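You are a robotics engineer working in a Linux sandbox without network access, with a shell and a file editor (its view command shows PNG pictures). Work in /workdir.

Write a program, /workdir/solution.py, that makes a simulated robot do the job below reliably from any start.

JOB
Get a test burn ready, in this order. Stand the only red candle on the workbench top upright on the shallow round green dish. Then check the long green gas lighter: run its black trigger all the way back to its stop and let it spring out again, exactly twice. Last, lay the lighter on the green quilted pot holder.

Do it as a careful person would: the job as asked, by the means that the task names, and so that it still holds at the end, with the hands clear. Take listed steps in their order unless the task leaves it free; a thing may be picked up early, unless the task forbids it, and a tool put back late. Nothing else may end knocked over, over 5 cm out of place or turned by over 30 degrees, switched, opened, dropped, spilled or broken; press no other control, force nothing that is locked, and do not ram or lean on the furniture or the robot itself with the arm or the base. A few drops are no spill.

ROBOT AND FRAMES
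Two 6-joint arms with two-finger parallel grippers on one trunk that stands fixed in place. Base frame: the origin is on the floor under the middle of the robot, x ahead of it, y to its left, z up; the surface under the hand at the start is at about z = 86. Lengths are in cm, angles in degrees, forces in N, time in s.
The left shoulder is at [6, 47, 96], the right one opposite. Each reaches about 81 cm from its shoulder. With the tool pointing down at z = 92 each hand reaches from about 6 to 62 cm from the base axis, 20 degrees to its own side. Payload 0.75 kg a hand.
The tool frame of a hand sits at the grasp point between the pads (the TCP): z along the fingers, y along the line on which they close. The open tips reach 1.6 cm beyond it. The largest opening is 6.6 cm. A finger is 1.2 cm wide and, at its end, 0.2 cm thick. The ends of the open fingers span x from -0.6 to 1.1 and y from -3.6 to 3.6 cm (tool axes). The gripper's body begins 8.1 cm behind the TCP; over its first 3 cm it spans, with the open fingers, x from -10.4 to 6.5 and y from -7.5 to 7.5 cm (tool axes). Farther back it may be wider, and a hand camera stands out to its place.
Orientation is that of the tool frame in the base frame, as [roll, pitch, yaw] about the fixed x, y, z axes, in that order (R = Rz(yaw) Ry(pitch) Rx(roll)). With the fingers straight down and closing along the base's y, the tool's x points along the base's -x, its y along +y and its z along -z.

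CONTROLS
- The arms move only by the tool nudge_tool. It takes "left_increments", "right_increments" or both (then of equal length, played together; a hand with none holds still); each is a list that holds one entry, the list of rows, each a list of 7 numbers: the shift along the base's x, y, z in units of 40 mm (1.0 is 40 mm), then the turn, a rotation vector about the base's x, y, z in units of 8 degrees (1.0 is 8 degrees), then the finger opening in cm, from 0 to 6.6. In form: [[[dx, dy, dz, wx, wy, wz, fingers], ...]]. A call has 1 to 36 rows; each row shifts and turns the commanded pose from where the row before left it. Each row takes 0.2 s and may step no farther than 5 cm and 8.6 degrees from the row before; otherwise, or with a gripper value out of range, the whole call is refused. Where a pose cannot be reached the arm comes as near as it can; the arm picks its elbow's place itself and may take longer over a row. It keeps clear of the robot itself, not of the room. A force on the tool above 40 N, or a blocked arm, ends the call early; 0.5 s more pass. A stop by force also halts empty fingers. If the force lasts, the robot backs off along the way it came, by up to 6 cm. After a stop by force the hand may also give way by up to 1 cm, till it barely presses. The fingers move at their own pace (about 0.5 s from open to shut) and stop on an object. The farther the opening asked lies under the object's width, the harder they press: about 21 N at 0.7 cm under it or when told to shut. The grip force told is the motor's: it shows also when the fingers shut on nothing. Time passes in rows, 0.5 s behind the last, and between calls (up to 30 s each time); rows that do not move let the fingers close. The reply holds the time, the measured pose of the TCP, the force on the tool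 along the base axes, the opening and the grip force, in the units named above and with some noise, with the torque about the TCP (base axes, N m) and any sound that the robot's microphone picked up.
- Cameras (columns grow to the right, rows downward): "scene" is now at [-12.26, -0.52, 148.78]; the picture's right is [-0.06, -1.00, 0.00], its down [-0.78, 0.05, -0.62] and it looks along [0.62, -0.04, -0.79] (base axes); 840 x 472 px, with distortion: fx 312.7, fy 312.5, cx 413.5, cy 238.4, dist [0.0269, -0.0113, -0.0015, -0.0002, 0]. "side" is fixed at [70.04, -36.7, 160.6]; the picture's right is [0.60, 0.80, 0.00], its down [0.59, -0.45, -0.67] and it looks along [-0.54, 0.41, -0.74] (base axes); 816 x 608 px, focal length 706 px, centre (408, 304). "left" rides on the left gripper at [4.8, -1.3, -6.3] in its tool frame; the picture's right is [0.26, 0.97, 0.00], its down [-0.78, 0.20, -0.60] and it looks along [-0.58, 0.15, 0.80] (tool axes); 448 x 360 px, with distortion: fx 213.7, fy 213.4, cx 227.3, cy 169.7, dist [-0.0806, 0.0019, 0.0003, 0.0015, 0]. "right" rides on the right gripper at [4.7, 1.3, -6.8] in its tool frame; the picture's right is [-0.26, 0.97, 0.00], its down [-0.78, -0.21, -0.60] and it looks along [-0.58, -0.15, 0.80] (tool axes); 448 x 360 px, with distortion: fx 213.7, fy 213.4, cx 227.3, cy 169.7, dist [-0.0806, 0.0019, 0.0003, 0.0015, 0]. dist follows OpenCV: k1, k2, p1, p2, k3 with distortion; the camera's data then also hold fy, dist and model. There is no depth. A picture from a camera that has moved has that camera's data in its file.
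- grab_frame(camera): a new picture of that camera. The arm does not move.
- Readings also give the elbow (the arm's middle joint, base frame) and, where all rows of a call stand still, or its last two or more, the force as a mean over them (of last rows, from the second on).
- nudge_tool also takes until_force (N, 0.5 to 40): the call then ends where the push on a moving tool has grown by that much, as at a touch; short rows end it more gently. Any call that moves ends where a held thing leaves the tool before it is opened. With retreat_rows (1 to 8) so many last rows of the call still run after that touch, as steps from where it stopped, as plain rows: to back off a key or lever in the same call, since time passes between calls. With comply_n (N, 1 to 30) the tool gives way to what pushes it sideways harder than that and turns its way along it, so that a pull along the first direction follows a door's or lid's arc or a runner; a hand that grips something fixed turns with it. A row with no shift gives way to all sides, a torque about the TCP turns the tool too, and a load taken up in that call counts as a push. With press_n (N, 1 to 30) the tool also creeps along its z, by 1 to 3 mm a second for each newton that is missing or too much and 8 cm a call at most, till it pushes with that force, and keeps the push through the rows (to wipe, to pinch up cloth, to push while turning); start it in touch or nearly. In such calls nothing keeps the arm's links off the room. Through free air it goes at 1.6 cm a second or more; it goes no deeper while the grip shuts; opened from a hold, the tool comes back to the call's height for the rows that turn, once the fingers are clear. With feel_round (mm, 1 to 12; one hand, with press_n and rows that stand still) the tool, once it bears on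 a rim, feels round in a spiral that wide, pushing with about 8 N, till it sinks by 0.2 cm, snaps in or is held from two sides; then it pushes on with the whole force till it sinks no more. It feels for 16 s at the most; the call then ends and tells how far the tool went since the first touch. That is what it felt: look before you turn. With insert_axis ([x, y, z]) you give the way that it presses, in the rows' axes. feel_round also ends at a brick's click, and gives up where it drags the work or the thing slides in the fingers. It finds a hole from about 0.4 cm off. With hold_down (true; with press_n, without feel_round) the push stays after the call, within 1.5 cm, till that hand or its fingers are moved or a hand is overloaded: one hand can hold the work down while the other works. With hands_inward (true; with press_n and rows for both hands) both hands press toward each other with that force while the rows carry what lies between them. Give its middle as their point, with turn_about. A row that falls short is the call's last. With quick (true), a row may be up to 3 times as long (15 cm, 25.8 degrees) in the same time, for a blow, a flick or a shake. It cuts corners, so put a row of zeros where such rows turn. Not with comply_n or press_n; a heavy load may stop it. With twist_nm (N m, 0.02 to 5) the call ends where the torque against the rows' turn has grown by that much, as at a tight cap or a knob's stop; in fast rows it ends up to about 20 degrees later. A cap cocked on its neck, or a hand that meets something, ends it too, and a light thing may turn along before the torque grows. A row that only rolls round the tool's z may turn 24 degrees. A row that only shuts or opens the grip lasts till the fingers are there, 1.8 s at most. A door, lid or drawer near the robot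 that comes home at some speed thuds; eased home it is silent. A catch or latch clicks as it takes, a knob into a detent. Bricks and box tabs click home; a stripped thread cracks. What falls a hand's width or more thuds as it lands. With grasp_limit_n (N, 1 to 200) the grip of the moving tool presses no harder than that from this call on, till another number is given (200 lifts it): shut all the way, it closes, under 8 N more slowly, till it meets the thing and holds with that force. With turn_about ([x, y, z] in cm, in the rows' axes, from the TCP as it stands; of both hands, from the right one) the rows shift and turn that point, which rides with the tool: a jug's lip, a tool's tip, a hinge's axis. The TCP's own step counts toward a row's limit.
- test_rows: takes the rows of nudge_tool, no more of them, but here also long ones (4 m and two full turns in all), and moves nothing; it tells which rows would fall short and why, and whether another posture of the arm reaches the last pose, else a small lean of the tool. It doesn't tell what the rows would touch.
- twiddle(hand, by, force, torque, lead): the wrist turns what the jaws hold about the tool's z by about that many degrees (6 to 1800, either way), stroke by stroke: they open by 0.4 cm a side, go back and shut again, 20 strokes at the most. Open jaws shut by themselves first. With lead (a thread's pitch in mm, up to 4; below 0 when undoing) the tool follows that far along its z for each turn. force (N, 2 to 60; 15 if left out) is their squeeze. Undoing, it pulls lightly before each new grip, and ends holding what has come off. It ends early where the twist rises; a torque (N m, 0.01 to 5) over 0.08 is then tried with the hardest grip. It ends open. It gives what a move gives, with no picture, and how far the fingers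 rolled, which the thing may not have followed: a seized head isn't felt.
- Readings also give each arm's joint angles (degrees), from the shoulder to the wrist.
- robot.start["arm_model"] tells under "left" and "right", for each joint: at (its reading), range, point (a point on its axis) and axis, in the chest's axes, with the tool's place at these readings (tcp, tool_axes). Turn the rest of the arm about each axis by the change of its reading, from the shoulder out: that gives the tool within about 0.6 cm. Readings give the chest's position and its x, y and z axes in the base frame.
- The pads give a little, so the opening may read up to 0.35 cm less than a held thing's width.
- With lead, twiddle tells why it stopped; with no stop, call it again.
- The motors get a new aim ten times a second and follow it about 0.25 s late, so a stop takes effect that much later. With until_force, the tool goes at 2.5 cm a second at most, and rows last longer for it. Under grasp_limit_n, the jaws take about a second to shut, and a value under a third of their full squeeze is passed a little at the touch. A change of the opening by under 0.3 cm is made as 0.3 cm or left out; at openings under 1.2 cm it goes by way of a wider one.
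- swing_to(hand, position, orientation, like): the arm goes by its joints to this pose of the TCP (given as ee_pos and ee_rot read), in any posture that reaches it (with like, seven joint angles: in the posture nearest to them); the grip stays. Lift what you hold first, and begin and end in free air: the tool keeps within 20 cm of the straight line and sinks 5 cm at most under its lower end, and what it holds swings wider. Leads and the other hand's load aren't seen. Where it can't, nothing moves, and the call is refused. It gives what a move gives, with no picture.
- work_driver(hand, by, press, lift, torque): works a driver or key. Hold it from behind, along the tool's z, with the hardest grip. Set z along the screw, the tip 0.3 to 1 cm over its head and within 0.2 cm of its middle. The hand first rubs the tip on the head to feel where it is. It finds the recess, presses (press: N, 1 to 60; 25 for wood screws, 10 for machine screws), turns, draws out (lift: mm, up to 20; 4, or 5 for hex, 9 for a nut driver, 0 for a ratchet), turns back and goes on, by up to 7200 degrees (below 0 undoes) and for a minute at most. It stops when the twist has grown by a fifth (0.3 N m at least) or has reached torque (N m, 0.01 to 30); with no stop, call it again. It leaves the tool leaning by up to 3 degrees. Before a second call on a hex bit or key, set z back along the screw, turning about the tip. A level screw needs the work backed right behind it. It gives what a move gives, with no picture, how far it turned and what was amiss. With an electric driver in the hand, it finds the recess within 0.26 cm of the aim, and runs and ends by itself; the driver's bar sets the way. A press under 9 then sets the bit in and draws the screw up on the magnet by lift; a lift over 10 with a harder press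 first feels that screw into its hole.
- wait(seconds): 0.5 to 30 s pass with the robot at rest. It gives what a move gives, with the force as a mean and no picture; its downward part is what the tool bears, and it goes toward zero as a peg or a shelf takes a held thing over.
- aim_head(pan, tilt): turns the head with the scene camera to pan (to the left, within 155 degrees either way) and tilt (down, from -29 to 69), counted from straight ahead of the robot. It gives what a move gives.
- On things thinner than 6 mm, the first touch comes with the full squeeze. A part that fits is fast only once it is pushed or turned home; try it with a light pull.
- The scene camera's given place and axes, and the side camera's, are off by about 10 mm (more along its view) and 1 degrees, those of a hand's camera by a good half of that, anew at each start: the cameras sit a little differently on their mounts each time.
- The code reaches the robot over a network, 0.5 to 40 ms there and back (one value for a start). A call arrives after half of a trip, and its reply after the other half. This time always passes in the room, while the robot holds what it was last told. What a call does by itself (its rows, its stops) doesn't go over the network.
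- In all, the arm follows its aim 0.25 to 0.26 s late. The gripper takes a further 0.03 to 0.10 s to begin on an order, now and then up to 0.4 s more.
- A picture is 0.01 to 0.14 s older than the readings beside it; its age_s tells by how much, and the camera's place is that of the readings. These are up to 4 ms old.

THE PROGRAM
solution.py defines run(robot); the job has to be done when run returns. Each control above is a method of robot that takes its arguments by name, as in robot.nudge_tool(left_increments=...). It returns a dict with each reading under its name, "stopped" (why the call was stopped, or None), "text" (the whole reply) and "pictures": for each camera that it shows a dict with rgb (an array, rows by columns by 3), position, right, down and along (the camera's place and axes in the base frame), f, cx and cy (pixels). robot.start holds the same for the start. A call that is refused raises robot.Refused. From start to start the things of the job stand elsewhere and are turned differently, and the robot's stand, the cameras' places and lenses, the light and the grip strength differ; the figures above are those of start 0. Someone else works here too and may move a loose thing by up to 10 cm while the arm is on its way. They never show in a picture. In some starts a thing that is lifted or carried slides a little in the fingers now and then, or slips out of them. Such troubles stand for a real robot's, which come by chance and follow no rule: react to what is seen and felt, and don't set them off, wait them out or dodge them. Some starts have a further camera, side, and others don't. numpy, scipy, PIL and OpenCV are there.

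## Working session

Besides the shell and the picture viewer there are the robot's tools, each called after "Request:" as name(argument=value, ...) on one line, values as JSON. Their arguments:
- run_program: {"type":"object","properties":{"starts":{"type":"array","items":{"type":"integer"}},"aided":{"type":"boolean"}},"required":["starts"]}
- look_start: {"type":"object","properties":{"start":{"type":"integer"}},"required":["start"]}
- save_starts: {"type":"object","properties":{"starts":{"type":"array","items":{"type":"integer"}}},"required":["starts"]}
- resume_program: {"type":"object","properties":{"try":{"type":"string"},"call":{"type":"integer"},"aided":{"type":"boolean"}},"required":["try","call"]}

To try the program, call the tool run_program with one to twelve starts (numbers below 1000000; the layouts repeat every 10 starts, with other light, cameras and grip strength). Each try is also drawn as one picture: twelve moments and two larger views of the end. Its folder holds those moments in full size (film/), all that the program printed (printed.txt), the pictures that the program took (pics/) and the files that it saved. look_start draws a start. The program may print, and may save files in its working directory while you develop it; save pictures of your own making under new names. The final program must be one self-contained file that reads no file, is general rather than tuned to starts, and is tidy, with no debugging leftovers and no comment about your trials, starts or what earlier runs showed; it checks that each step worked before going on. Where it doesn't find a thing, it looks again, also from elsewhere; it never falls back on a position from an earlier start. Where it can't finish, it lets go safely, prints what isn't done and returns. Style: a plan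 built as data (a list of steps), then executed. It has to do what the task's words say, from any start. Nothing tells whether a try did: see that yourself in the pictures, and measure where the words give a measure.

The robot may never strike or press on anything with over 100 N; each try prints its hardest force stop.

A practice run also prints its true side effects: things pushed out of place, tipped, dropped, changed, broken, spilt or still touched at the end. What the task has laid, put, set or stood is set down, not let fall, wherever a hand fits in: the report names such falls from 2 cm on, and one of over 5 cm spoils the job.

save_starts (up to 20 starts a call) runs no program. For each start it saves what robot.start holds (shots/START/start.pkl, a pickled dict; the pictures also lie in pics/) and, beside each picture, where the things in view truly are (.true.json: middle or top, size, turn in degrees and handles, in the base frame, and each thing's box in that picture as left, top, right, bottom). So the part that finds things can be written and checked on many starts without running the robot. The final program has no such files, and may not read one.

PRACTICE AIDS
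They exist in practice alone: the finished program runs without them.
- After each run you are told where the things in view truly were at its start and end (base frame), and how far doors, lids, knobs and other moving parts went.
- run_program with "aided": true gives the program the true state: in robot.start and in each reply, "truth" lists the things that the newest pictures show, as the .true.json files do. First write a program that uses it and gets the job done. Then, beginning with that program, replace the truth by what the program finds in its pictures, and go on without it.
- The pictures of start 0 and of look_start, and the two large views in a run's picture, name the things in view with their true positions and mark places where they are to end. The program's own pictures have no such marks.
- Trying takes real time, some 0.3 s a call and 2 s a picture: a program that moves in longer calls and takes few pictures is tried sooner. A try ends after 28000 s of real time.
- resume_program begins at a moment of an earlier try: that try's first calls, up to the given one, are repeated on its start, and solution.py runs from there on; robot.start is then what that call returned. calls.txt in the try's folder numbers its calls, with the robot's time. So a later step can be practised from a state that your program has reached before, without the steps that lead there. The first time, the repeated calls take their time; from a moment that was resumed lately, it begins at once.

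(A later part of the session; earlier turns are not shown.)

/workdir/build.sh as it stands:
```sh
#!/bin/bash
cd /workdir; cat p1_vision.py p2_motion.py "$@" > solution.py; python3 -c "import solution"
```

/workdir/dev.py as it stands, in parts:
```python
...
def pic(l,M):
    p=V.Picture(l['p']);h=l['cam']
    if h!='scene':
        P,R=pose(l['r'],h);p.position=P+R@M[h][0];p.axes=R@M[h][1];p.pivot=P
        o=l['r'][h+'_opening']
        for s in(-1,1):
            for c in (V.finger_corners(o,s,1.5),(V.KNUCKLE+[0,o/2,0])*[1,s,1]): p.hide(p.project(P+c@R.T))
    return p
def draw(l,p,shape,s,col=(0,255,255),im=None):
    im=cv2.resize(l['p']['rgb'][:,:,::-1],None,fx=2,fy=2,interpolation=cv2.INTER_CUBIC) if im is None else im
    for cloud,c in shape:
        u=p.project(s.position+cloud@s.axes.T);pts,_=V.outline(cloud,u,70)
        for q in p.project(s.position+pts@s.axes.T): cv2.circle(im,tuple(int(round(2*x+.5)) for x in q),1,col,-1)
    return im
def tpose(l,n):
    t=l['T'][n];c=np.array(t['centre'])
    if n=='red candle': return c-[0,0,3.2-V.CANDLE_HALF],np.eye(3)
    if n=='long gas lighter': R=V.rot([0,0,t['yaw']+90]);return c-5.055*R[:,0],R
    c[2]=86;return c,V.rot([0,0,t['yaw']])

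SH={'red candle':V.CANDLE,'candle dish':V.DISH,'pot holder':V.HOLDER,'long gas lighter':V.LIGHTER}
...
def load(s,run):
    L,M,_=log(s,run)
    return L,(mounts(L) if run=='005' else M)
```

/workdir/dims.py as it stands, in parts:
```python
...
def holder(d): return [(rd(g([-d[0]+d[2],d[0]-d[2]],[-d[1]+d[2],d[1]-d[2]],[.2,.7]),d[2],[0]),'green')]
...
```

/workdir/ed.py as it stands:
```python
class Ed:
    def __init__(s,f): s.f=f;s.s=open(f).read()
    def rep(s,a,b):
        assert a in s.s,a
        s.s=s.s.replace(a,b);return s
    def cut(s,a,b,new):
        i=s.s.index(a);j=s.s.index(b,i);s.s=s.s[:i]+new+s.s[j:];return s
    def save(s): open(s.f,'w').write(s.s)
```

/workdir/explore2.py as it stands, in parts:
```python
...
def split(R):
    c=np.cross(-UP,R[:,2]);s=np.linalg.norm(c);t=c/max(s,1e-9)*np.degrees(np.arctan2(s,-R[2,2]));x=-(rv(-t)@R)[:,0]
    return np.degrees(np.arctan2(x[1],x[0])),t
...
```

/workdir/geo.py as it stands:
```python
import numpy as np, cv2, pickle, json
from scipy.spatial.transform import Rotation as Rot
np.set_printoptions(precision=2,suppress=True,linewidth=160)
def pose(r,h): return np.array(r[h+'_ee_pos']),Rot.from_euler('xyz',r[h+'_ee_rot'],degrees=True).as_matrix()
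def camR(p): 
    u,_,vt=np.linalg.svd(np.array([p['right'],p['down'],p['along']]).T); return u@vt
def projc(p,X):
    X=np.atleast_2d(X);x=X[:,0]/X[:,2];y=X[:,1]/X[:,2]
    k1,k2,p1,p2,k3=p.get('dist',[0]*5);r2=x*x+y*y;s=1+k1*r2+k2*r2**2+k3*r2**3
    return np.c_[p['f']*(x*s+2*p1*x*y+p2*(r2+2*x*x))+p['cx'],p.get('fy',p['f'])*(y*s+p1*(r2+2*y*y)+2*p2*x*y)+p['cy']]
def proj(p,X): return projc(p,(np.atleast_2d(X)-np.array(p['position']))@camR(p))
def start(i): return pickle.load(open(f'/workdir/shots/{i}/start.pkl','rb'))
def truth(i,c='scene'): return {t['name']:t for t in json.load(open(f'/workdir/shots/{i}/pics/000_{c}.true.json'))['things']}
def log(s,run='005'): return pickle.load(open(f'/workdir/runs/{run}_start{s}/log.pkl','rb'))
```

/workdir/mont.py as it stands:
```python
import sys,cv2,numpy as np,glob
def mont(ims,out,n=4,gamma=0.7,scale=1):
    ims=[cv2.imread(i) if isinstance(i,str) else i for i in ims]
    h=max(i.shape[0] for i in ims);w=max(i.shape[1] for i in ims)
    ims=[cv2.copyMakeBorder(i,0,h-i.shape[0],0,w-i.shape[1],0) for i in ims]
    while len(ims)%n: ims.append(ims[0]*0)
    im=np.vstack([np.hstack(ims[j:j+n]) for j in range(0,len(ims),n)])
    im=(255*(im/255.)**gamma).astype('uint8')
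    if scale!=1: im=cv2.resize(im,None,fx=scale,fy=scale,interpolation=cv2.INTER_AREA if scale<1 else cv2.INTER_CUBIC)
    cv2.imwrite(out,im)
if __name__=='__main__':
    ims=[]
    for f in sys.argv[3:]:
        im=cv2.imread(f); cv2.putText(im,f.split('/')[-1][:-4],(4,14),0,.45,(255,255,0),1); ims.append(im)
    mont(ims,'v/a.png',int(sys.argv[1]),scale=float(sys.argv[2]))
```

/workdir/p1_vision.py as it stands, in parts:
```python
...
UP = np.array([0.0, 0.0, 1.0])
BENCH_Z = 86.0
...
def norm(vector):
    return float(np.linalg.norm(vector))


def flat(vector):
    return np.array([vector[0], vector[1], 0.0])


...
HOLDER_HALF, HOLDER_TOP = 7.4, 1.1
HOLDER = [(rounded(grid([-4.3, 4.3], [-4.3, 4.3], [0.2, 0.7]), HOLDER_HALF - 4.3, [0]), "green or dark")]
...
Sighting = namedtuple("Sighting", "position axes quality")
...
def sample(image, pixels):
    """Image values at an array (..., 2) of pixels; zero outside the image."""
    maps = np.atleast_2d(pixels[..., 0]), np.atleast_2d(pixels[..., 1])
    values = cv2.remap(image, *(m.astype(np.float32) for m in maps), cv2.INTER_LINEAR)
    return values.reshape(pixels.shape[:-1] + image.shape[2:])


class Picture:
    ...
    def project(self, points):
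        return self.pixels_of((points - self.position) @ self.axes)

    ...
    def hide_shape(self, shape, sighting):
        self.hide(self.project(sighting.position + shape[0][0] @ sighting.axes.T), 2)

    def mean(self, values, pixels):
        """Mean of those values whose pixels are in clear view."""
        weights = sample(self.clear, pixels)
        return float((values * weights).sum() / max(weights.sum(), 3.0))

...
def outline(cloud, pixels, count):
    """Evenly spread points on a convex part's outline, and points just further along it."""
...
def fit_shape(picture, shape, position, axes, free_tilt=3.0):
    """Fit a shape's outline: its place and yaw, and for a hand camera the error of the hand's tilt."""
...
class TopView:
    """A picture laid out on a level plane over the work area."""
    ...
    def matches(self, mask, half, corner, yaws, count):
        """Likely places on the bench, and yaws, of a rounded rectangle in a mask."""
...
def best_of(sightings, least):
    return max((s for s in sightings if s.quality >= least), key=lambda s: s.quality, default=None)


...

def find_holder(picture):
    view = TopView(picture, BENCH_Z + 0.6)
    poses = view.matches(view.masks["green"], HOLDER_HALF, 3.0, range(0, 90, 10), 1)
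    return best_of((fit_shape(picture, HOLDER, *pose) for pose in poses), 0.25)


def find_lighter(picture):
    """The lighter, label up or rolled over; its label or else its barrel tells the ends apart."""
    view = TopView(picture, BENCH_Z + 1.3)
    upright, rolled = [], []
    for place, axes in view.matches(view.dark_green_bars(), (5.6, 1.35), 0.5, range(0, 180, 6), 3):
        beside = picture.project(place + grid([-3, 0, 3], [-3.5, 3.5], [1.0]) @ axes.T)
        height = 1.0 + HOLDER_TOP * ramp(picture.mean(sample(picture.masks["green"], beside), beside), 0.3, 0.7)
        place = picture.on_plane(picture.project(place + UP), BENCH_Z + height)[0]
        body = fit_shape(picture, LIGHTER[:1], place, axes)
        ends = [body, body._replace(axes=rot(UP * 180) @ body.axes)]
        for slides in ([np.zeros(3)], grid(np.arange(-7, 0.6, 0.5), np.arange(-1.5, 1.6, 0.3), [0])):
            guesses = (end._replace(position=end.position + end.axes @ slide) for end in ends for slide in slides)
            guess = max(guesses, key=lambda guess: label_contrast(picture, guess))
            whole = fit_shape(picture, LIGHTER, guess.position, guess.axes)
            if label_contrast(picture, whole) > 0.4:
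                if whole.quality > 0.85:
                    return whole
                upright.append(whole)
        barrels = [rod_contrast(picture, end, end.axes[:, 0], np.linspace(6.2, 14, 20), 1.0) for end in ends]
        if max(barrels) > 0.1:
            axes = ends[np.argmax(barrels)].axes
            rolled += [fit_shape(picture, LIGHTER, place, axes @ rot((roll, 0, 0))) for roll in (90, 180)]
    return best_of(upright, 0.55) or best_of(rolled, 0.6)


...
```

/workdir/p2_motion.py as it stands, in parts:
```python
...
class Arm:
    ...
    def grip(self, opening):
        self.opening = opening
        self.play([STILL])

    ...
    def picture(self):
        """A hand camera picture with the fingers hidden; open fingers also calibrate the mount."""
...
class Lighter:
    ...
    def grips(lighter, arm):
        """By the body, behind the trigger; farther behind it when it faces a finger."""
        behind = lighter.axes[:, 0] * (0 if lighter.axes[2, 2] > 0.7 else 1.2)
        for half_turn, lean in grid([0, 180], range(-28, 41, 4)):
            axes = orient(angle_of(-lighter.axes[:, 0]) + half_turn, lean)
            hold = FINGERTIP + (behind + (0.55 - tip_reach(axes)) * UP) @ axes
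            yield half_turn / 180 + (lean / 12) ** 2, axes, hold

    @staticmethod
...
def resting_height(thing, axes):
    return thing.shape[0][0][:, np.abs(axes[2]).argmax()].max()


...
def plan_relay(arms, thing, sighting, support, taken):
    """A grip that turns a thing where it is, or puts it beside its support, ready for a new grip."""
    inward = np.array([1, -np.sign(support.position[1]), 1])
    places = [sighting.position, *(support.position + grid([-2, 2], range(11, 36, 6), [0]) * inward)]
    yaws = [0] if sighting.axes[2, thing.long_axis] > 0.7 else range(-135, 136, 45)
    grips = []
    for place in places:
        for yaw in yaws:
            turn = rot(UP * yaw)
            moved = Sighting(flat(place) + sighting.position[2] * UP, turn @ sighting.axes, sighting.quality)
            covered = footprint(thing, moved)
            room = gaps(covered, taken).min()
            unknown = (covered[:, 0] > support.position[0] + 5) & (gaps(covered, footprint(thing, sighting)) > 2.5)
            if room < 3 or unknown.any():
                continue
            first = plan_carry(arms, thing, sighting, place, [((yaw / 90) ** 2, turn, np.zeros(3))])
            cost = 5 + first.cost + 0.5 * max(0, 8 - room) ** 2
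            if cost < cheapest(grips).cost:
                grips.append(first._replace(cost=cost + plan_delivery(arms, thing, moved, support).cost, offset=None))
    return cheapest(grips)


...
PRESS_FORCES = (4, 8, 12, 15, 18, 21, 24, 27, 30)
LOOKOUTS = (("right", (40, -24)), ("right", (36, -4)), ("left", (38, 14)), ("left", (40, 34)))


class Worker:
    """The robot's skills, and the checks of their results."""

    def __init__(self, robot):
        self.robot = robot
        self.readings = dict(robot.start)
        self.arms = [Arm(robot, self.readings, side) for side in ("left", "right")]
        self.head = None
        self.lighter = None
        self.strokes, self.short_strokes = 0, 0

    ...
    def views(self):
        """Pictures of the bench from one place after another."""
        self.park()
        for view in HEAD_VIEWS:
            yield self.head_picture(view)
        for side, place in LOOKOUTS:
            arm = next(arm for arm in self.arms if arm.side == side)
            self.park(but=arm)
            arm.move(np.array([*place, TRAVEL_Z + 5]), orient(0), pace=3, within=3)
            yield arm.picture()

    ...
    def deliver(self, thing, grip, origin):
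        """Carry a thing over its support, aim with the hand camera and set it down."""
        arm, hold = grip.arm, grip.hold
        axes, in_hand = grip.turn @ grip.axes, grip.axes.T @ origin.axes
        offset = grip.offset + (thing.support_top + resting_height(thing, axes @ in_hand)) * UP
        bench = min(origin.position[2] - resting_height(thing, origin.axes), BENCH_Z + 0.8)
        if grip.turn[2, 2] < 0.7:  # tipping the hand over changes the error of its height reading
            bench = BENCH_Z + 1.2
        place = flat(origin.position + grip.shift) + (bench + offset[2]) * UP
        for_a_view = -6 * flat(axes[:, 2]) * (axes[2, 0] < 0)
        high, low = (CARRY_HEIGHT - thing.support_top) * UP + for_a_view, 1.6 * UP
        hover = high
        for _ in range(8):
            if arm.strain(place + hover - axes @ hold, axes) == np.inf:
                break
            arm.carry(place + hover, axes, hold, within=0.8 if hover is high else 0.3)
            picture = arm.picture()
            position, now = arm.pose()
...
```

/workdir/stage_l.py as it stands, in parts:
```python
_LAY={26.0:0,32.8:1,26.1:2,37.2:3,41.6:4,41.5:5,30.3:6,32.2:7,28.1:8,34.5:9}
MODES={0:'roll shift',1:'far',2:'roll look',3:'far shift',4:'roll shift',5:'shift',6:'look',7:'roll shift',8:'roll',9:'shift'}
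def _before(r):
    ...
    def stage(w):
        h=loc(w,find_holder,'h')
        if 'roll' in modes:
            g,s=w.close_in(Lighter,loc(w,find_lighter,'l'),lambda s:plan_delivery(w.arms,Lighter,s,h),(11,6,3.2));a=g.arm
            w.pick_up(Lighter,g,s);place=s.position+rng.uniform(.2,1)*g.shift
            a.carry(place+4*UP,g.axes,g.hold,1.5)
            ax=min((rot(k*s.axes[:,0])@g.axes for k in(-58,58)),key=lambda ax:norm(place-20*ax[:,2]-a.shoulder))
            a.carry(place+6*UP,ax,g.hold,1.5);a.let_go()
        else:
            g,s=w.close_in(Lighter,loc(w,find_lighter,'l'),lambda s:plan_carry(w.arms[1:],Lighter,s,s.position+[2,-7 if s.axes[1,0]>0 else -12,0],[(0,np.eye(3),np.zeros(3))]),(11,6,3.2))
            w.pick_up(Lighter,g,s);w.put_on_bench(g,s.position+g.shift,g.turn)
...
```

Request:
run_program(starts=[20,21,22,23,24,27], aided=true)

```text
start 20: the program ran to its end; ended at 191 s after 179 calls; force stops 0; side effects: none; picture: runs/015_start20/film.png
truly, at the start (base frame, cm): red candle middle [44.3, 0.7, 89.2], turned 28.0 degrees; candle dish middle [30.1, -22.3, 86.8], turned -101.0 degrees; lighter trigger middle [26.6, 0.3, 88.4], slid to -0.0 (shut 0.0, open 0.5); long gas lighter middle [26.0, 1.9, 87.0], turned 19.0 degrees; pot holder middle [32.0, 31.9, 86.6], turned 73.0 degrees; nail middle [52.7, 15.2, 90.2], turned -90.0 degrees; nail middle [52.7, 20.8, 90.2], turned -90.0 degrees; wicked tealight cup middle [51.5, 8.6, 87.3], turned -90.0 degrees; silicone candle mould middle [55.5, 18.0, 89.4], turned -90.0 degrees; nail middle [58.3, 15.2, 90.2], turned -90.0 degrees; wicked tealight cup middle [51.9, 2.8, 87.3], turned -90.0 degrees; nail middle [58.3, 20.8, 90.2], turned -90.0 degrees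; kitchen scale tare button middle [49.1, -24.9, 87.9], slid to -0.0 (shut 0.0, open 0.2); wicked tealight cup middle [57.7, 8.6, 87.3], turned -90.0 degrees; wicked tealight cup middle [58.1, 2.8, 87.3], turned -90.0 degrees; kitchen scale middle [58.0, -19.9, 86.9], turned -93.0 degrees
truly, at the end (base frame, cm): red candle middle [29.4, -22.6, 89.7], turned 28.0 degrees; candle dish middle [30.1, -22.3, 86.8], turned -102.0 degrees; lighter trigger middle [31.4, 31.5, 88.4], slid to -0.0 (shut 0.0, open 0.5); long gas lighter middle [31.8, 33.7, 88.4], turned -69.0 degrees; pot holder middle [32.0, 31.9, 86.6], turned 73.0 degrees; enamel saucepan middle [60.6, 64.5, 90.4], turned 52.0 degrees; tool drawer middle [43.2, 59.7, 73.1], slid to 0.0 (shut 0.0, open 38.0)
truly, parts that move: lighter trigger slides from 0 (shut) to 5 (open) mm: -0 at the start, -0 to 5 on the way, -0 at the end; kitchen scale tare button slides from 0 (shut) to 2 (open) mm: -0 at the start, -0 to -0 on the way, -0 at the end; tool drawer slides from 0 (shut) to 380 (open) mm: 0 at the start, 0 to 0 on the way, 0 at the end; packing drawer slides from 0 (shut) to 380 (open) mm: 0 at the start, 0 to 0 on the way, 0 at the end
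shift [-1.  9.  0.]
staged [26.7, 20.5, 87.3] 90
shift [2. 9. 0.]
Done.

start 21: the program ran to its end; ended at 307 s after 304 calls; force stops 0; side effects: none; picture: runs/015_start21/film.png
truly, at the start (base frame, cm): red candle middle [35.8, -24.5, 89.2], turned -10.0 degrees; candle dish middle [24.5, -31.7, 86.8], turned -179.0 degrees; lighter trigger middle [33.2, -2.2, 88.4], slid to -0.0 (shut 0.0, open 0.5); long gas lighter middle [32.8, -3.9, 87.0], turned 167.0 degrees; pot holder middle [33.4, 30.0, 86.6], turned 10.0 degrees; kitchen scale tare button middle [42.0, -30.0, 87.9], slid to -0.0 (shut 0.0, open 0.2); wicked tealight cup middle [44.8, -2.3, 87.3], turned -90.0 degrees; wicked tealight cup middle [44.4, 3.5, 87.3], turned -90.0 degrees; kitchen scale middle [50.9, -25.0, 86.9], turned -93.0 degrees; wicked tealight cup middle [51.0, -2.3, 87.3], turned -90.0 degrees; wicked tealight cup middle [50.6, 3.5, 87.3], turned -90.0 degrees; silicone candle mould middle [55.5, 18.0, 89.4], turned -90.0 degrees; nail middle [58.3, 15.2, 90.2], turned -90.0 degrees; packing drawer middle [43.2, -0.1, 73.1], slid to 0.0 (shut 0.0, open 38.0)
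truly, at the end (base frame, cm): red candle middle [24.3, -32.1, 89.7], turned -10.0 degrees; candle dish middle [24.5, -31.7, 86.8], turned -179.0 degrees; lighter trigger middle [33.5, 28.2, 89.4], slid to -0.0 (shut 0.0, open 0.5); long gas lighter middle [32.5, 26.9, 88.0], turned 143.0 degrees; pot holder middle [33.4, 30.0, 86.6], turned 10.0 degrees; enamel saucepan middle [60.6, 64.5, 90.4], turned 52.0 degrees; tool drawer middle [43.2, 59.7, 73.1], slid to 0.0 (shut 0.0, open 38.0); kitchen scale tare button middle [42.0, -30.0, 87.9], slid to -0.0 (shut 0.0, open 0.2)
truly, parts that move: lighter trigger slides from 0 (shut) to 5 (open) mm: -0 at the start, -0 to 5 on the way, -0 at the end; kitchen scale tare button slides from 0 (shut) to 2 (open) mm: -0 at the start, -0 to -0 on the way, -0 at the end; packing drawer slides from 0 (shut) to 380 (open) mm: 0 at the start, 0 to 0 on the way, 0 at the end; tool drawer slides from 0 (shut) to 380 (open) mm: 0 at the start, 0 to 0 on the way, 0 at the end
staged [35.0, -15.4, 87.0] 0
Trying to lay the lighter on the pot holder: the pot holder could not be reached and made out from above
Done.

start 22: the program ran to its end; ended at 170 s after 137 calls; force stops 0; side effects: none; picture: runs/015_start22/film.png
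truly, at the start (base frame, cm): red candle middle [40.7, 1.6, 89.2], turned -141.0 degrees; candle dish middle [33.2, -22.9, 86.8], turned 177.0 degrees; lighter trigger middle [25.1, 18.3, 88.4], slid to -0.0 (shut 0.0, open 0.5); long gas lighter middle [26.1, 16.8, 87.0], turned -147.0 degrees; pot holder middle [31.5, 42.4, 86.6], turned 16.0 degrees; wicked tealight cup middle [46.6, 7.7, 87.3], turned -90.0 degrees; nail middle [52.7, 30.8, 90.2], turned -90.0 degrees; nail middle [52.7, 25.2, 90.2], turned -90.0 degrees; wicked tealight cup middle [46.2, 13.5, 87.3], turned -90.0 degrees; kitchen scale tare button middle [43.8, -20.0, 87.9], slid to -0.0 (shut 0.0, open 0.2); silicone candle mould middle [55.5, 28.0, 89.4], turned -90.0 degrees; wicked tealight cup middle [52.8, 7.7, 87.3], turned -90.0 degrees; nail middle [58.3, 30.8, 90.2], turned -90.0 degrees; nail middle [58.3, 25.2, 90.2], turned -90.0 degrees; wicked tealight cup middle [52.4, 13.5, 87.3], turned -90.0 degrees; kitchen scale middle [52.7, -15.0, 86.9], turned -93.0 degrees
truly, at the end (base frame, cm): red candle middle [32.9, -22.7, 89.7], turned -137.0 degrees; candle dish middle [33.2, -22.9, 86.8], turned 177.0 degrees; lighter trigger middle [25.1, 18.3, 88.4], slid to -0.0 (shut 0.0, open 0.5); long gas lighter middle [26.1, 16.8, 87.0], turned -147.0 degrees; pot holder middle [31.5, 42.4, 86.6], turned 16.0 degrees; enamel saucepan middle [60.6, 74.5, 90.4], turned 52.0 degrees; tool drawer middle [43.2, 69.7, 73.1], slid to 0.0 (shut 0.0, open 38.0); nail middle [52.7, 30.8, 90.2], turned -90.0 degrees
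truly, parts that move: lighter trigger slides from 0 (shut) to 5 (open) mm: -0 at the start, -0 to -0 on the way, -0 at the end; kitchen scale tare button slides from 0 (shut) to 2 (open) mm: -0 at the start, -0 to -0 on the way, -0 at the end; tool drawer slides from 0 (shut) to 380 (open) mm: 0 at the start, 0 to 0 on the way, 0 at the end; packing drawer slides from 0 (shut) to 380 (open) mm: 0 at the start, 0 to 0 on the way, 0 at the end
Trying to work the trigger the first time: the lighter is nowhere to be seen
Trying to work the trigger the first time: the lighter is nowhere to be seen
Trying to work the trigger the first time: the lighter is nowhere to be seen
Trying to work the trigger the first time: the lighter is nowhere to be seen
Not done: work the trigger the first time; work the trigger the second time; lay the lighter on the pot holder; leave both in place with the hands clear

start 23: the program ran to its end; ended at 273 s after 264 calls; force stops 0; side effects: none; picture: runs/015_start23/film.png
truly, at the start (base frame, cm): red candle middle [46.4, 0.1, 89.2], turned 80.0 degrees; candle dish middle [31.6, -19.4, 86.8], turned 133.0 degrees; lighter trigger middle [37.3, -0.8, 88.4], slid to -0.0 (shut 0.0, open 0.5); long gas lighter middle [37.2, 0.9, 87.0], turned 2.0 degrees; pot holder middle [40.4, 42.5, 86.6], turned 29.0 degrees; wicked tealight cup middle [50.3, 13.5, 87.3], turned -90.0 degrees; wicked tealight cup middle [50.7, 7.7, 87.3], turned -90.0 degrees; kitchen scale tare button middle [47.9, -20.1, 87.9], slid to -0.0 (shut 0.0, open 0.2); nail middle [57.7, 25.2, 90.2], turned -90.0 degrees; wicked tealight cup middle [56.5, 13.5, 87.3], turned -90.0 degrees; wicked tealight cup middle [56.9, 7.7, 87.3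], turned -90.0 degrees; nail middle [57.7, 30.8, 90.2], turned -90.0 degrees; kitchen scale middle [56.8, -15.0, 86.9], turned -93.0 degrees; silicone candle mould middle [60.5, 28.0, 89.4], turned -90.0 degrees; nail middle [63.3, 25.2, 90.2], turned -90.0 degrees; packing drawer middle [48.2, 9.9, 73.1], slid to 0.0 (shut 0.0, open 38.0)
truly, at the end (base frame, cm): red candle middle [31.5, -19.8, 89.7], turned 81.0 degrees; candle dish middle [31.6, -19.4, 86.8], turned 133.0 degrees; lighter trigger middle [41.0, 42.1, 89.5], slid to -0.0 (shut 0.0, open 0.5); long gas lighter middle [41.3, 43.8, 88.1], turned -11.0 degrees; pot holder middle [40.4, 42.5, 86.6], turned 29.0 degrees; enamel saucepan middle [65.6, 74.5, 90.4], turned 52.0 degrees; tool drawer middle [48.3, 69.7, 73.1], slid to 0.0 (shut 0.0, open 38.0)
truly, parts that move: lighter trigger slides from 0 (shut) to 5 (open) mm: -0 at the start, -0 to 5 on the way, -0 at the end; kitchen scale tare button slides from 0 (shut) to 2 (open) mm: -0 at the start, -0 to -0 on the way, -0 at the end; packing drawer slides from 0 (shut) to 380 (open) mm: 0 at the start, 0 to 0 on the way, 0 at the end; tool drawer slides from 0 (shut) to 380 (open) mm: 0 at the start, 0 to 0 on the way, 0 at the end
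shift [-6. -7.  0.]
staged [41.4, -7.6, 87.0] 0
shift [-3.  9.  0.]
Trying to lay the lighter on the pot holder: the lighter is out of reach
Done.

start 24: the program ran to its end; ended at 215 s after 199 calls; force stops 0; side effects: none; picture: runs/015_start24/film.png
truly, at the start (base frame, cm): red candle middle [46.0, -10.9, 89.2], turned -139.0 degrees; candle dish middle [34.5, -24.4, 86.8], turned -19.0 degrees; lighter trigger middle [43.3, 6.2, 88.4], slid to -0.0 (shut 0.0, open 0.5); long gas lighter middle [41.6, 6.0, 87.0], turned 96.0 degrees; pot holder middle [33.6, 20.7, 86.6], turned -178.0 degrees; wicked tealight cup middle [56.5, 2.5, 87.3], turned -90.0 degrees; wicked tealight cup middle [56.9, -3.3, 87.3], turned -90.0 degrees; nail middle [57.7, 25.8, 90.2], turned -90.0 degrees; silicone candle mould middle [60.5, 23.0, 89.4], turned -90.0 degrees; packing drawer middle [48.2, 4.9, 73.1], slid to 0.0 (shut 0.0, open 38.0); nail middle [63.3, 20.2, 90.2], turned -90.0 degrees; wicked tealight cup middle [62.7, 2.5, 87.3], turned -90.0 degrees; wicked tealight cup middle [63.1, -3.3, 87.3], turned -90.0 degrees
truly, at the end (base frame, cm): red candle middle [34.4, -24.4, 89.7], turned -139.0 degrees; candle dish middle [34.5, -24.4, 86.8], turned -19.0 degrees; lighter trigger middle [33.8, 21.1, 89.4], slid to -0.0 (shut 0.0, open 0.5); long gas lighter middle [32.5, 20.0, 88.1], turned 130.0 degrees; pot holder middle [33.6, 20.7, 86.6], turned -178.0 degrees; enamel saucepan middle [65.6, 69.5, 90.4], turned 52.0 degrees; tool drawer middle [48.2, 64.7, 73.1], slid to 0.0 (shut 0.0, open 38.0); kitchen scale tare button middle [54.1, -31.0, 87.9], slid to -0.0 (shut 0.0, open 0.2)
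truly, parts that move: lighter trigger slides from 0 (shut) to 5 (open) mm: -0 at the start, -0 to 5 on the way, -0 at the end; packing drawer slides from 0 (shut) to 380 (open) mm: 0 at the start, 0 to 0 on the way, 0 at the end; tool drawer slides from 0 (shut) to 380 (open) mm: 0 at the start, 0 to 0 on the way, 0 at the end; kitchen scale tare button slides from 0 (shut) to 2 (open) mm: -0 at the start, -0 to -0 on the way, -0 at the end
shift [3. 9. 0.]
staged [31.1, 20.8, 88.1] 2
shift [-7.  6.  0.]
Trying to lay the lighter on the pot holder: it slipped out of the fingers
Trying to lay the lighter on the pot holder: it slipped out of the fingers
Done.

start 27: the program ran to its end; ended at 192 s after 169 calls; force stops 0; side effects: none; picture: runs/015_start27/film.png
truly, at the start (base frame, cm): red candle middle [48.3, -2.6, 89.2], turned 32.0 degrees; candle dish middle [34.7, -17.4, 86.8], turned -122.0 degrees; lighter trigger middle [32.7, 2.1, 88.4], slid to -0.0 (shut 0.0, open 0.5); long gas lighter middle [32.2, 3.7, 87.0], turned 18.0 degrees; pot holder middle [44.2, 42.4, 86.6], turned -3.0 degrees; kitchen scale tare button middle [54.1, -23.1, 87.9], slid to -0.0 (shut 0.0, open 0.2); wicked tealight cup middle [56.9, 4.7, 87.3], turned -90.0 degrees; wicked tealight cup middle [56.5, 10.5, 87.3], turned -90.0 degrees; nail middle [57.7, 25.2, 90.2], turned -90.0 degrees; second mould cavity middle [57.7, 25.2, 87.1], slid to -0.0 (shut 0.0, open 0.0); nail middle [57.7, 30.8, 90.2], turned -90.0 degrees; kitchen scale middle [63.0, -18.0, 86.9], turned -93.0 degrees; wicked tealight cup middle [63.1, 4.7, 87.3], turned -90.0 degrees; silicone candle mould middle [60.5, 28.0, 89.4], turned -90.0 degrees; first mould cavity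 middle [57.7, 30.8, 87.1], slid to -0.0 (shut 0.0, open 0.0); wicked tealight cup middle [62.7, 10.5, 87.3], turned -90.0 degrees
truly, at the end (base frame, cm): red candle middle [34.7, -17.4, 89.7], turned 31.0 degrees; candle dish middle [34.7, -17.4, 86.8], turned -122.0 degrees; lighter trigger middle [42.5, 40.5, 88.4], slid to -0.0 (shut 0.0, open 0.5); long gas lighter middle [42.7, 42.7, 88.4], turned -93.0 degrees; pot holder middle [44.2, 42.4, 86.6], turned -3.0 degrees; enamel saucepan middle [65.6, 74.5, 90.4], turned 52.0 degrees; tool drawer middle [48.3, 69.7, 73.1], slid to 0.0 (shut 0.0, open 38.0)
truly, parts that move: lighter trigger slides from 0 (shut) to 5 (open) mm: -0 at the start, -0 to 5 on the way, -0 at the end; kitchen scale tare button slides from 0 (shut) to 2 (open) mm: -0 at the start, -0 to -0 on the way, -0 at the end; second mould cavity slides from 0 (shut) to 0 (open) mm: -0 at the start, -0 to -0 on the way, -0 at the end; first mould cavity slides from 0 (shut) to 0 (open) mm: -0 at the start, -0 to -0 on the way, -0 at the end; tool drawer slides from 0 (shut) to 380 (open) mm: 0 at the start, 0 to 0 on the way, 0 at the end; packing drawer slides from 0 (shut) to 380 (open) mm: 0 at the start, 0 to 0 on the way, 0 at the end; fourth mould cavity slides from 0 (shut) to 0 (open) mm: -0 at the start, -0 to -0 on the way, -0 at the end
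shift [-4. -8.  0.]
staged [38.9, 32.2, 87.6] 131
shift [-3. -8.  0.]
Done.
```

```bash
cd /workdir && python3 rep.py 015 | cut -c1-400; for s in 21 23; do echo == $s; sed -n '/STAGED/,/STEP leave/p' runs/015_start$s/out.txt | grep "PLAN\|FIND pot\|grip \|deliver [lr] " | sed -E 's/ x \[[^]]*\] z \[[^]]*\]//; s/ [lr] [0-9]+  \[.*\] ([0-9.]+) \|/ \1/' | cut -c1-150 | grep -v "^[0-9]* deliver 2"; done; python3 - <<'EOF'
from dev import *
L,M=load(22,'015');ims=[l['p']['rgb'][:,:,::-1] for l in L[-4:]]
mont(ims,'v/a.png',4,gamma=.7,scale=.7)
EOF
```

```text
015_start20 r28/0 r9/-131 r9/-133 l12/-4 l0/-22 l0/-14 l0/-15  [c8 f12 e15 F24 d0.1 t0] [c8 f12 e15 F25 d0.1 t0] q {'dish': 0.54, 'cand': 0.84, 'gas': (0.59, 1), 'hold': (0.44, 1)} carry [4.3 4.4] rel [0.0, 5.7, 0.0] Fmax 25 [] [0.9736842105263158, 0.9868421052631579]
015_start21 r16/0 r15/16 r12/21 r16/18 l40/-57 r16/24 l12/122  [c8 f12 e15 F21 d0.3 t0] [c8 f12 e15 F23 d0.1 t0] q {'dish': 0.75, 'cand': 0.71, 'gas': 0.67, 'hold': 0.31} carry [4.2 4.3] rel [0.0, 0.0, 0.0, 0.0, 0.3] Fmax 32 [] [0.9736842105263158, 1.0]
015_start22 r24/0  q {'dish': 0.8, 'cand': (0.86, 1), 'gas': (1, 16)} carry [4. 0.] rel [0.0] Fmax 23 [] [1.0, 1.0]
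015_start23 r32/0 r16/0 l24/-31 l24/-32 r8/-138 r40/52 l4/-51  [c12 f18 e21 F33 d0.2 t0] [c15 f21 e24 F36 d0.1 t0] q {'dish': (0.94, 1), 'cand': 0.71, 'gas': 0.67, 'hold': 0.56} carry [4.4 4.2] rel [0.0, 0.0, 0.0, 0.0] Fmax 28 [] [0.9868421052631579, 1.0]
015_start24 r16/0 r16/0 l18/51 l18/52 l24/58 l0/48 l0/45 l0/46  [c12 f15 e18 F28 d0.0 t0] [c12 f15 e18 F29 d0.1 t0] q {'dish': 0.87, 'cand': 0.78, 'gas': 0.58, 'hold': 0.56} carry [4.1 4.9] rel [0.0, 5.4, 0.0, 0.0, 0.0] Fmax 24 ['134 pick_up slip', '154 pick_up slip'] [1.0, 1.0]
015_start27 r24/0 l6/-11 l12/-10 l8/-11 l0/125 l0/-50  [c8 f12 e15 F24 d0.1 t0] [c8 f12 e15 F22 d0.0 t0] q {'dish': (0.82, 1), 'cand': 0.97, 'gas': 0.59, 'hold': 0.49} carry [4.6 5.1] rel [0.0, 6.5, 0.0] Fmax 24 [] [0.9868421052631579, 1.0]
== 21
   FIND pot holder q 0.93 [35.49, 28.72, 86.0] err [2.09, -1.28, 0.0]
   PLAN lighter 27.23 left head -109.94 lean 40.0 roll -57.96 turn [0.0, 0.0, -15.0] [0.45, 41.69, 0.0] [1.89, 2.7, -0.0]
152 pick_up/grip 2.56 [35.2, -15.7, 87.1] 160.0 1 -0.0 
   FIND pot holder q 0.63 [30.17, 29.14, 86.2] err [-3.23, -0.86, 0.2]
   FIND pot holder q 0.44 [39.51, 24.1, 86.2] err [6.11, -5.9, 0.2]
   FIND pot holder q 0.52 [30.08, 27.1, 86.64] err [-3.32, -2.9, 0.64]
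   FIND pot holder q 0.45 [37.83, 24.43, 85.94] err [4.43, -5.57, -0.06]
   FIND pot holder q 0.62 [31.31, 27.37, 86.81] err [-2.09, -2.63, 0.81]
   FIND pot holder q 0.31 [27.57, 28.75, 85.44] err [-5.83, -1.25, -0.56]
   FIND pot holder q 0.44 [38.12, 23.01, 86.17] err [4.72, -6.99, 0.17]
   FIND pot holder q 0.58 [29.58, 27.19, 86.41] err [-3.82, -2.81, 0.41]
206 deliver/put_on_bench/let_go/grip 4.93 [35.4, -15.8, 87.0] 162.0 0 -0.0 
   FIND pot holder q 0.67 [34.57, 28.54, 86.0] err [1.17, -1.46, 0.0]
   PLAN lighter 8.39 right head 70.93 lean 16.0 roll 24.36 turn [0.0, 0.0, 0.0] [-4.73, 10.15, 0.0] None
227 pick_up/grip 2.53 [35.5, -15.7, 87.0] 162.0 0 -0.0 
251 put_on_bench/let_go/grip 4.9 [30.0, -5.6, 87.0] 157.0 0 -0.0 
   FIND pot holder q 0.67 [34.55, 28.54, 86.0] err [1.15, -1.46, 0.0]
   PLAN lighter 1.65 left head 65.36 lean 12.0 roll 122.5 turn [0.0, 0.0, -10.0] [3.8, 31.84, 0.0] [1.84, 2.66, -0.0]
274 pick_up/grip 2.53 [29.6, -5.4, 87.0] 157.0 1 -0.0 
   FIND pot holder q 0.71 [33.73, 28.18, 87.28] err [0.33, -1.82, 1.28]
   FIND pot holder q 0.64 [33.46, 28.21, 87.24] err [0.06, -1.79, 1.24]
296 deliver/let_go/grip 4.93 [32.5, 26.9, 88.0] 143.0 1 -0.0 
   FIND pot holder q 0.79 [32.68, 27.64, 87.22] err [-0.72, -2.36, 1.22]
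== 23
   FIND pot holder q 0.71 [41.56, 42.26, 86.0] err [1.16, -0.24, 0.0]
   FIND pot holder q 0.71 [41.49, 42.27, 86.0] err [1.09, -0.23, 0.0]
   PLAN lighter 23.6 right head 85.05 lean 40.0 roll 52.59 turn [0.0, 0.0, 0.0] [-2.38, 19.36, 0.0] None
184 pick_up/grip 2.53 [41.5, -7.6, 87.0] -4.0 0 -0.0 
210 put_on_bench/let_go/grip 4.9 [40.0, 11.6, 87.0] -8.0 0 -0.0 
   FIND pot holder q 0.71 [42.57, 42.85, 86.0] err [2.17, 0.35, 0.0]
   PLAN lighter 0.46 left head -99.11 lean 4.0 roll -51.0 turn [0.0, 0.0, -5.0] [1.69, 32.28, 0.0] [-0.79, -3.16, -0.0]
231 pick_up/grip 2.51 [39.9, 11.6, 87.0] -8.0 0 -0.0 
   FIND pot holder q 0.56 [40.98, 42.0, 86.62] err [0.58, -0.5, 0.62]
   FIND pot holder q 0.56 [40.91, 41.85, 86.57] err [0.51, -0.65, 0.57]
256 deliver/let_go/grip 4.9 [41.3, 43.8, 88.1] -11.0 1 -0.0 
   FIND pot holder q 0.94 [40.92, 42.8, 87.38] err [0.52, 0.3, 1.38]
```

View /workdir/v/a.png

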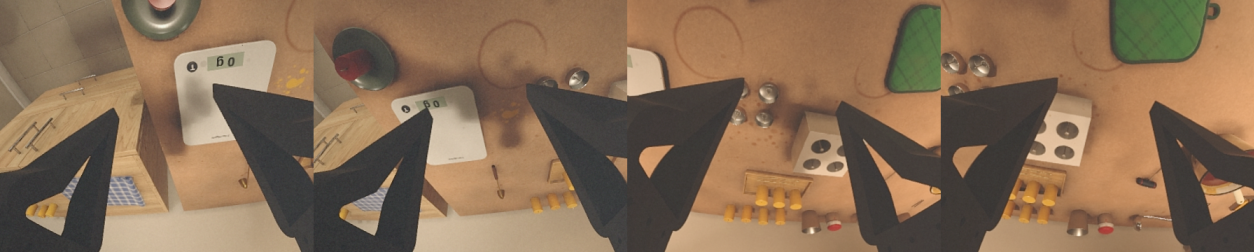

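```bash
cd /workdir && cat > shf.py <<'EOF'
from dev import *
# draws what was found on line: shf.py "[(run,start,pic),...]" ncols scale
ims=[]
for run,s,i in eval(sys.argv[1]):
    L,M=load(s,'%03d'%run);l=L[i];p=pic(l,M);a=None
    for n,v in l.get('found',{}).items():
        if v: a=draw(l,p,SH[n],V.Sighting(*v),im=a)
    ims.append(a if a is not None else cv2.resize(l['p']['rgb'][:,:,::-1],None,fx=2,fy=2))
mont(ims,'v/a.png',int(sys.argv[2]),gamma=.7,scale=float(sys.argv[3]))
EOF
sed -n '/STAGED/,$p' runs/015_start21/out.txt | grep "PIC.*deliver" | awk '{printf $3" "}'; echo; sed -n '/STEP lay/,$p' runs/014_start23/out.txt | grep "PIC.*deliver" | awk '{printf $3" "}'; A=($(sed -n '/STAGED/,$p' runs/015_start21/out.txt | grep "PIC.*deliver" | awk '{print $3}')); B=($(sed -n '/STEP lay/,$p' runs/014_start23/out.txt | grep "PIC.*deliver" | awk '{print $3}')); python3 shf.py "[(15,21,${A[0]}),(15,21,${A[1]}),(15,21,${A[2]}),(15,21,${A[8]}),(14,23,${B[0]}),(14,23,${B[1]})]" 3 .5
```

```text
33 34 35 36 37 38 39 40 54 55 
35 36 
```

View /workdir/v/a.png

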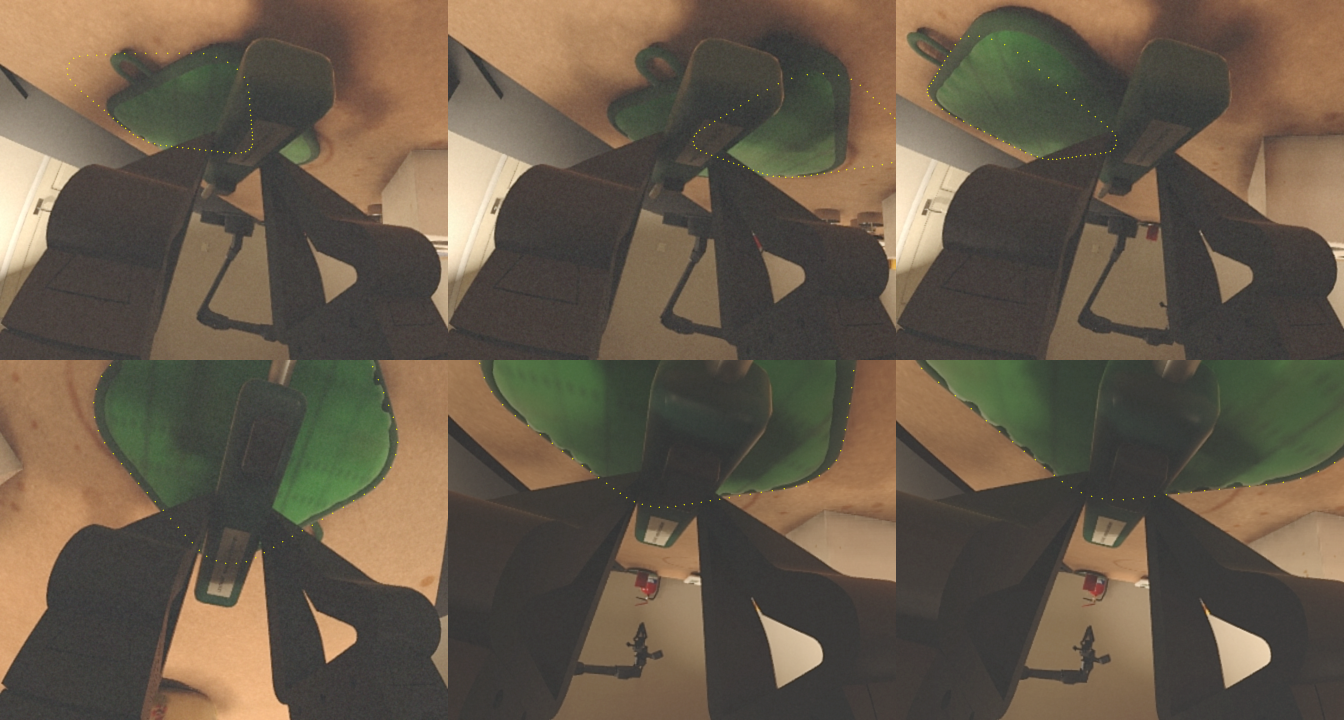

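```bash
cd /workdir && cat > /tmp/e.py <<'EOF'
import sys;sys.path.insert(0,'/workdir')
from ed import Ed
Ed('p1_vision.py').cut("def find_holder(picture):","def find_lighter",'''def find_holder(picture):
    """The pot holder; as its hem is uneven, it is judged by the green inside and outside its outline."""
    def judged(holder):
        rim = HOLDER[0][0] @ holder.axes.T
        rim = rim[np.linalg.norm(rim, axis=1) > HOLDER_HALF + 1]
        inside, outside = (picture.project(holder.position + scale * rim + 0.6 * UP) for scale in (0.72, 1.25))
        green = [picture.mean(sample(picture.masks["green"], pixels), pixels) for pixels in (inside, outside)]
        return holder._replace(quality=(holder.quality + 2 * (green[0] - green[1])) / 3)

    view = TopView(picture, BENCH_Z + 0.6)
    poses = view.matches(view.masks["green"], HOLDER_HALF, 3.0, range(0, 90, 10), 3)
    return best_of((judged(fit_shape(picture, HOLDER, *pose)) for pose in poses), 0.0)


''').save()
Ed('p2_motion.py').cut('''LOOKOUTS =''','''

class Worker''','''LOOKOUTS = ((42, -18), (24, -26), (24, -5), (24, 12), (24, 34), (42, 18))
''').rep('''        for side, place in LOOKOUTS:
            arm = next(arm for arm in self.arms if arm.side == side)
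''','''        for place in LOOKOUTS:
            arm = min(self.arms, key=lambda arm: norm(arm.shoulder[:2] - place))
''').rep('''        offset = grip.offset + (thing.support_top + resting_height(thing, axes @ in_hand)) * UP
''','''        height = resting_height(thing, axes @ in_hand)
        offset = grip.offset + (thing.support_top + height) * UP
''').rep("for_a_view = -6 * flat(axes[:, 2]) * (axes[2, 0] < 0)","for_a_view = -grip.offset - 2.3 * height * flat(axes[:, 2]) * (axes[2, 0] < 0)").save()
EOF
python3 /tmp/e.py; cat > t11.py <<'EOF'
from dev import *
import glob
from multiprocessing import Pool
n='pot holder'
def job(d):
    cv2.setNumThreads(1)
    run,s=d[5:8],int(d.split('start')[1]);L,M=load(s,run);out=[]
    for i,l in enumerate(L):
        if n not in l.get('found',{}): continue
        p=pic(l,M);tag=l['tag'].split('/')[-1]
        if tag=='deliver' and l['cam']!='scene':
            c,R=tpose(l,'long gas lighter')
            if l['T']['long gas lighter']['tilt']>20: continue
            p.hide_shape(V.LIGHTER,V.fit_shape(p,V.LIGHTER,c,R,6))
        elif l['found'].get('long gas lighter'): p.hide_shape(V.LIGHTER,V.Sighting(*l['found']['long gas lighter']))
        r=V.find_holder(p);c,R=tpose(l,n)
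        out.append(((tag,l['cam']=='scene'),f'{int(run)}:{s}:{i}',round(r.quality,2) if r else 0,round(V.norm((r.position-c)[:2]),1) if r else 99))
    return out
if __name__=='__main__':
    R=sum(Pool(2).map(job,sum((glob.glob(f'runs/{r}_start*') for r in sys.argv[1:]),[])),[])
    for k in sorted({r[0] for r in R}):
        x=[r[1:] for r in R if r[0]==k];lim=6.3 if k[1] else 2.6
        print(k,len(x),'med',np.median([r[1:] for r in x],0),'\n  low good',sorted([r for r in x if r[2]<=lim],key=lambda r:r[1])[:6],'\n  bad',[r for r in x if r[2]>lim])
EOF
time python3 t11.py 010 011 014 015
```

```text
multiprocessing.pool.RemoteTraceback: 
"""
Traceback (most recent call last):
  File "/workdir/t11.py", line 15, in job
    elif l['found'].get('long gas lighter'): p.hide_shape(V.LIGHTER,V.Sighting(*l['found']['long gas lighter']))
                                                                    ~~~~~~~~~~^^^^^^^^^^^^^^^^^^^^^^^^^^^^^^^^^
TypeError: Sighting.__new__() takes 4 positional arguments but 5 were given
"""

The above exception was the direct cause of the following exception:

Traceback (most recent call last):
  File "/workdir/t11.py", line 20, in <module>
    R=sum(Pool(2).map(job,sum((glob.glob(f'runs/{r}_start*') for r in sys.argv[1:]),[])),[])
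          ~~~~~~~~~~~^^^^^^^^^^^^^^^^^^^^^^^^^^^^^^^^^^^^^^^^^^^^^^^^^^^^^^^^^^^^^^^^^^^
TypeError: Sighting.__new__() takes 4 positional arguments but 5 were given

real	0m12.290s
user	0m22.548s
sys	0m0.574s
```

```bash
cd /workdir && time python3 t11.py 011 012 014 015 2>&1 | tail -20
```

```text
('deliver', False) 56 med [0.88 1.4 ] 
  low good [('11:10:27', 0.84, 1.3), ('12:10:42', 0.84, 1.2), ('14:23:36', 0.85, 0.4), ('15:23:47', 0.85, 0.8), ('15:23:48', 0.85, 0.8), ('11:14:27', 0.86, 0.8)] 
  bad [('15:21:33', 0.72, 3.0), ('15:21:34', 0.65, 6.6), ('15:21:36', 0.63, 9.2), ('15:21:37', 0.72, 3.4), ('15:21:38', 0.47, 7.3), ('15:21:39', 0.8, 7.9), ('15:21:40', 0.73, 4.7)]
('deliver', True) 1 med [0.86 2.3 ] 
  low good [('15:20:37', 0.86, 2.3)] 
  bad []
('is_in_place', False) 24 med [0.95 1.35] 
  low good [('11:15:28', 0.9, 1.6), ('12:15:49', 0.9, 1.6), ('14:15:40', 0.9, 1.6), ('14:11:42', 0.9, 2.2), ('11:12:31', 0.91, 1.1), ('12:12:37', 0.91, 1.0)] 
  bad []
('is_in_place', True) 51 med [0.86 2.1 ] 
  low good [('12:10:45', 0.75, 1.8), ('11:10:32', 0.79, 1.9), ('11:10:30', 0.8, 1.9), ('11:16:36', 0.81, 3.0), ('11:13:43', 0.81, 3.0), ('11:13:45', 0.81, 2.9)] 
  bad []
('locate', True) 37 med [0.93 2.4 ] 
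  low good [('11:16:26', 0.87, 3.5), ('14:15:32', 0.87, 0.9), ('15:27:30', 0.88, 3.8), ('11:13:32', 0.89, 4.0), ('11:15:20', 0.9, 1.9), ('15:23:24', 0.9, 1.1)] 
  bad []
real	0m16.520s
user	0m28.677s
sys	0m0.535s
```

```bash
cd /workdir && cat > /tmp/e.py <<'EOF'
import sys;sys.path.insert(0,'/workdir')
from ed import Ed
Ed('p1_vision.py').rep("for pose in poses), 0.0)","for pose in poses), 0.66)").save()
Ed('p2_motion.py').rep("range(11, 36, 6)","range(11, 48, 6)").rep('''            yield half_turn / 180 + (lean / 12) ** 2, axes, hold
''','''            blind = half_turn / 180 * (1 + (max(lean - 16, 0) / 4) ** 2)  # the butt hides the pot holder
            yield blind + (lean / 12) ** 2, axes, hold
''').save()
Ed('stage_l.py').rep("else -12,0]","else -8,0]").rep("2:'roll look'","2:'roll look'").rep("5:'shift'","5:'roll shift'").rep("9:'shift'","9:'roll shift'").save()
EOF
python3 /tmp/e.py; ./build.sh shim.py stage_l.py
```

```text
(no output)
```

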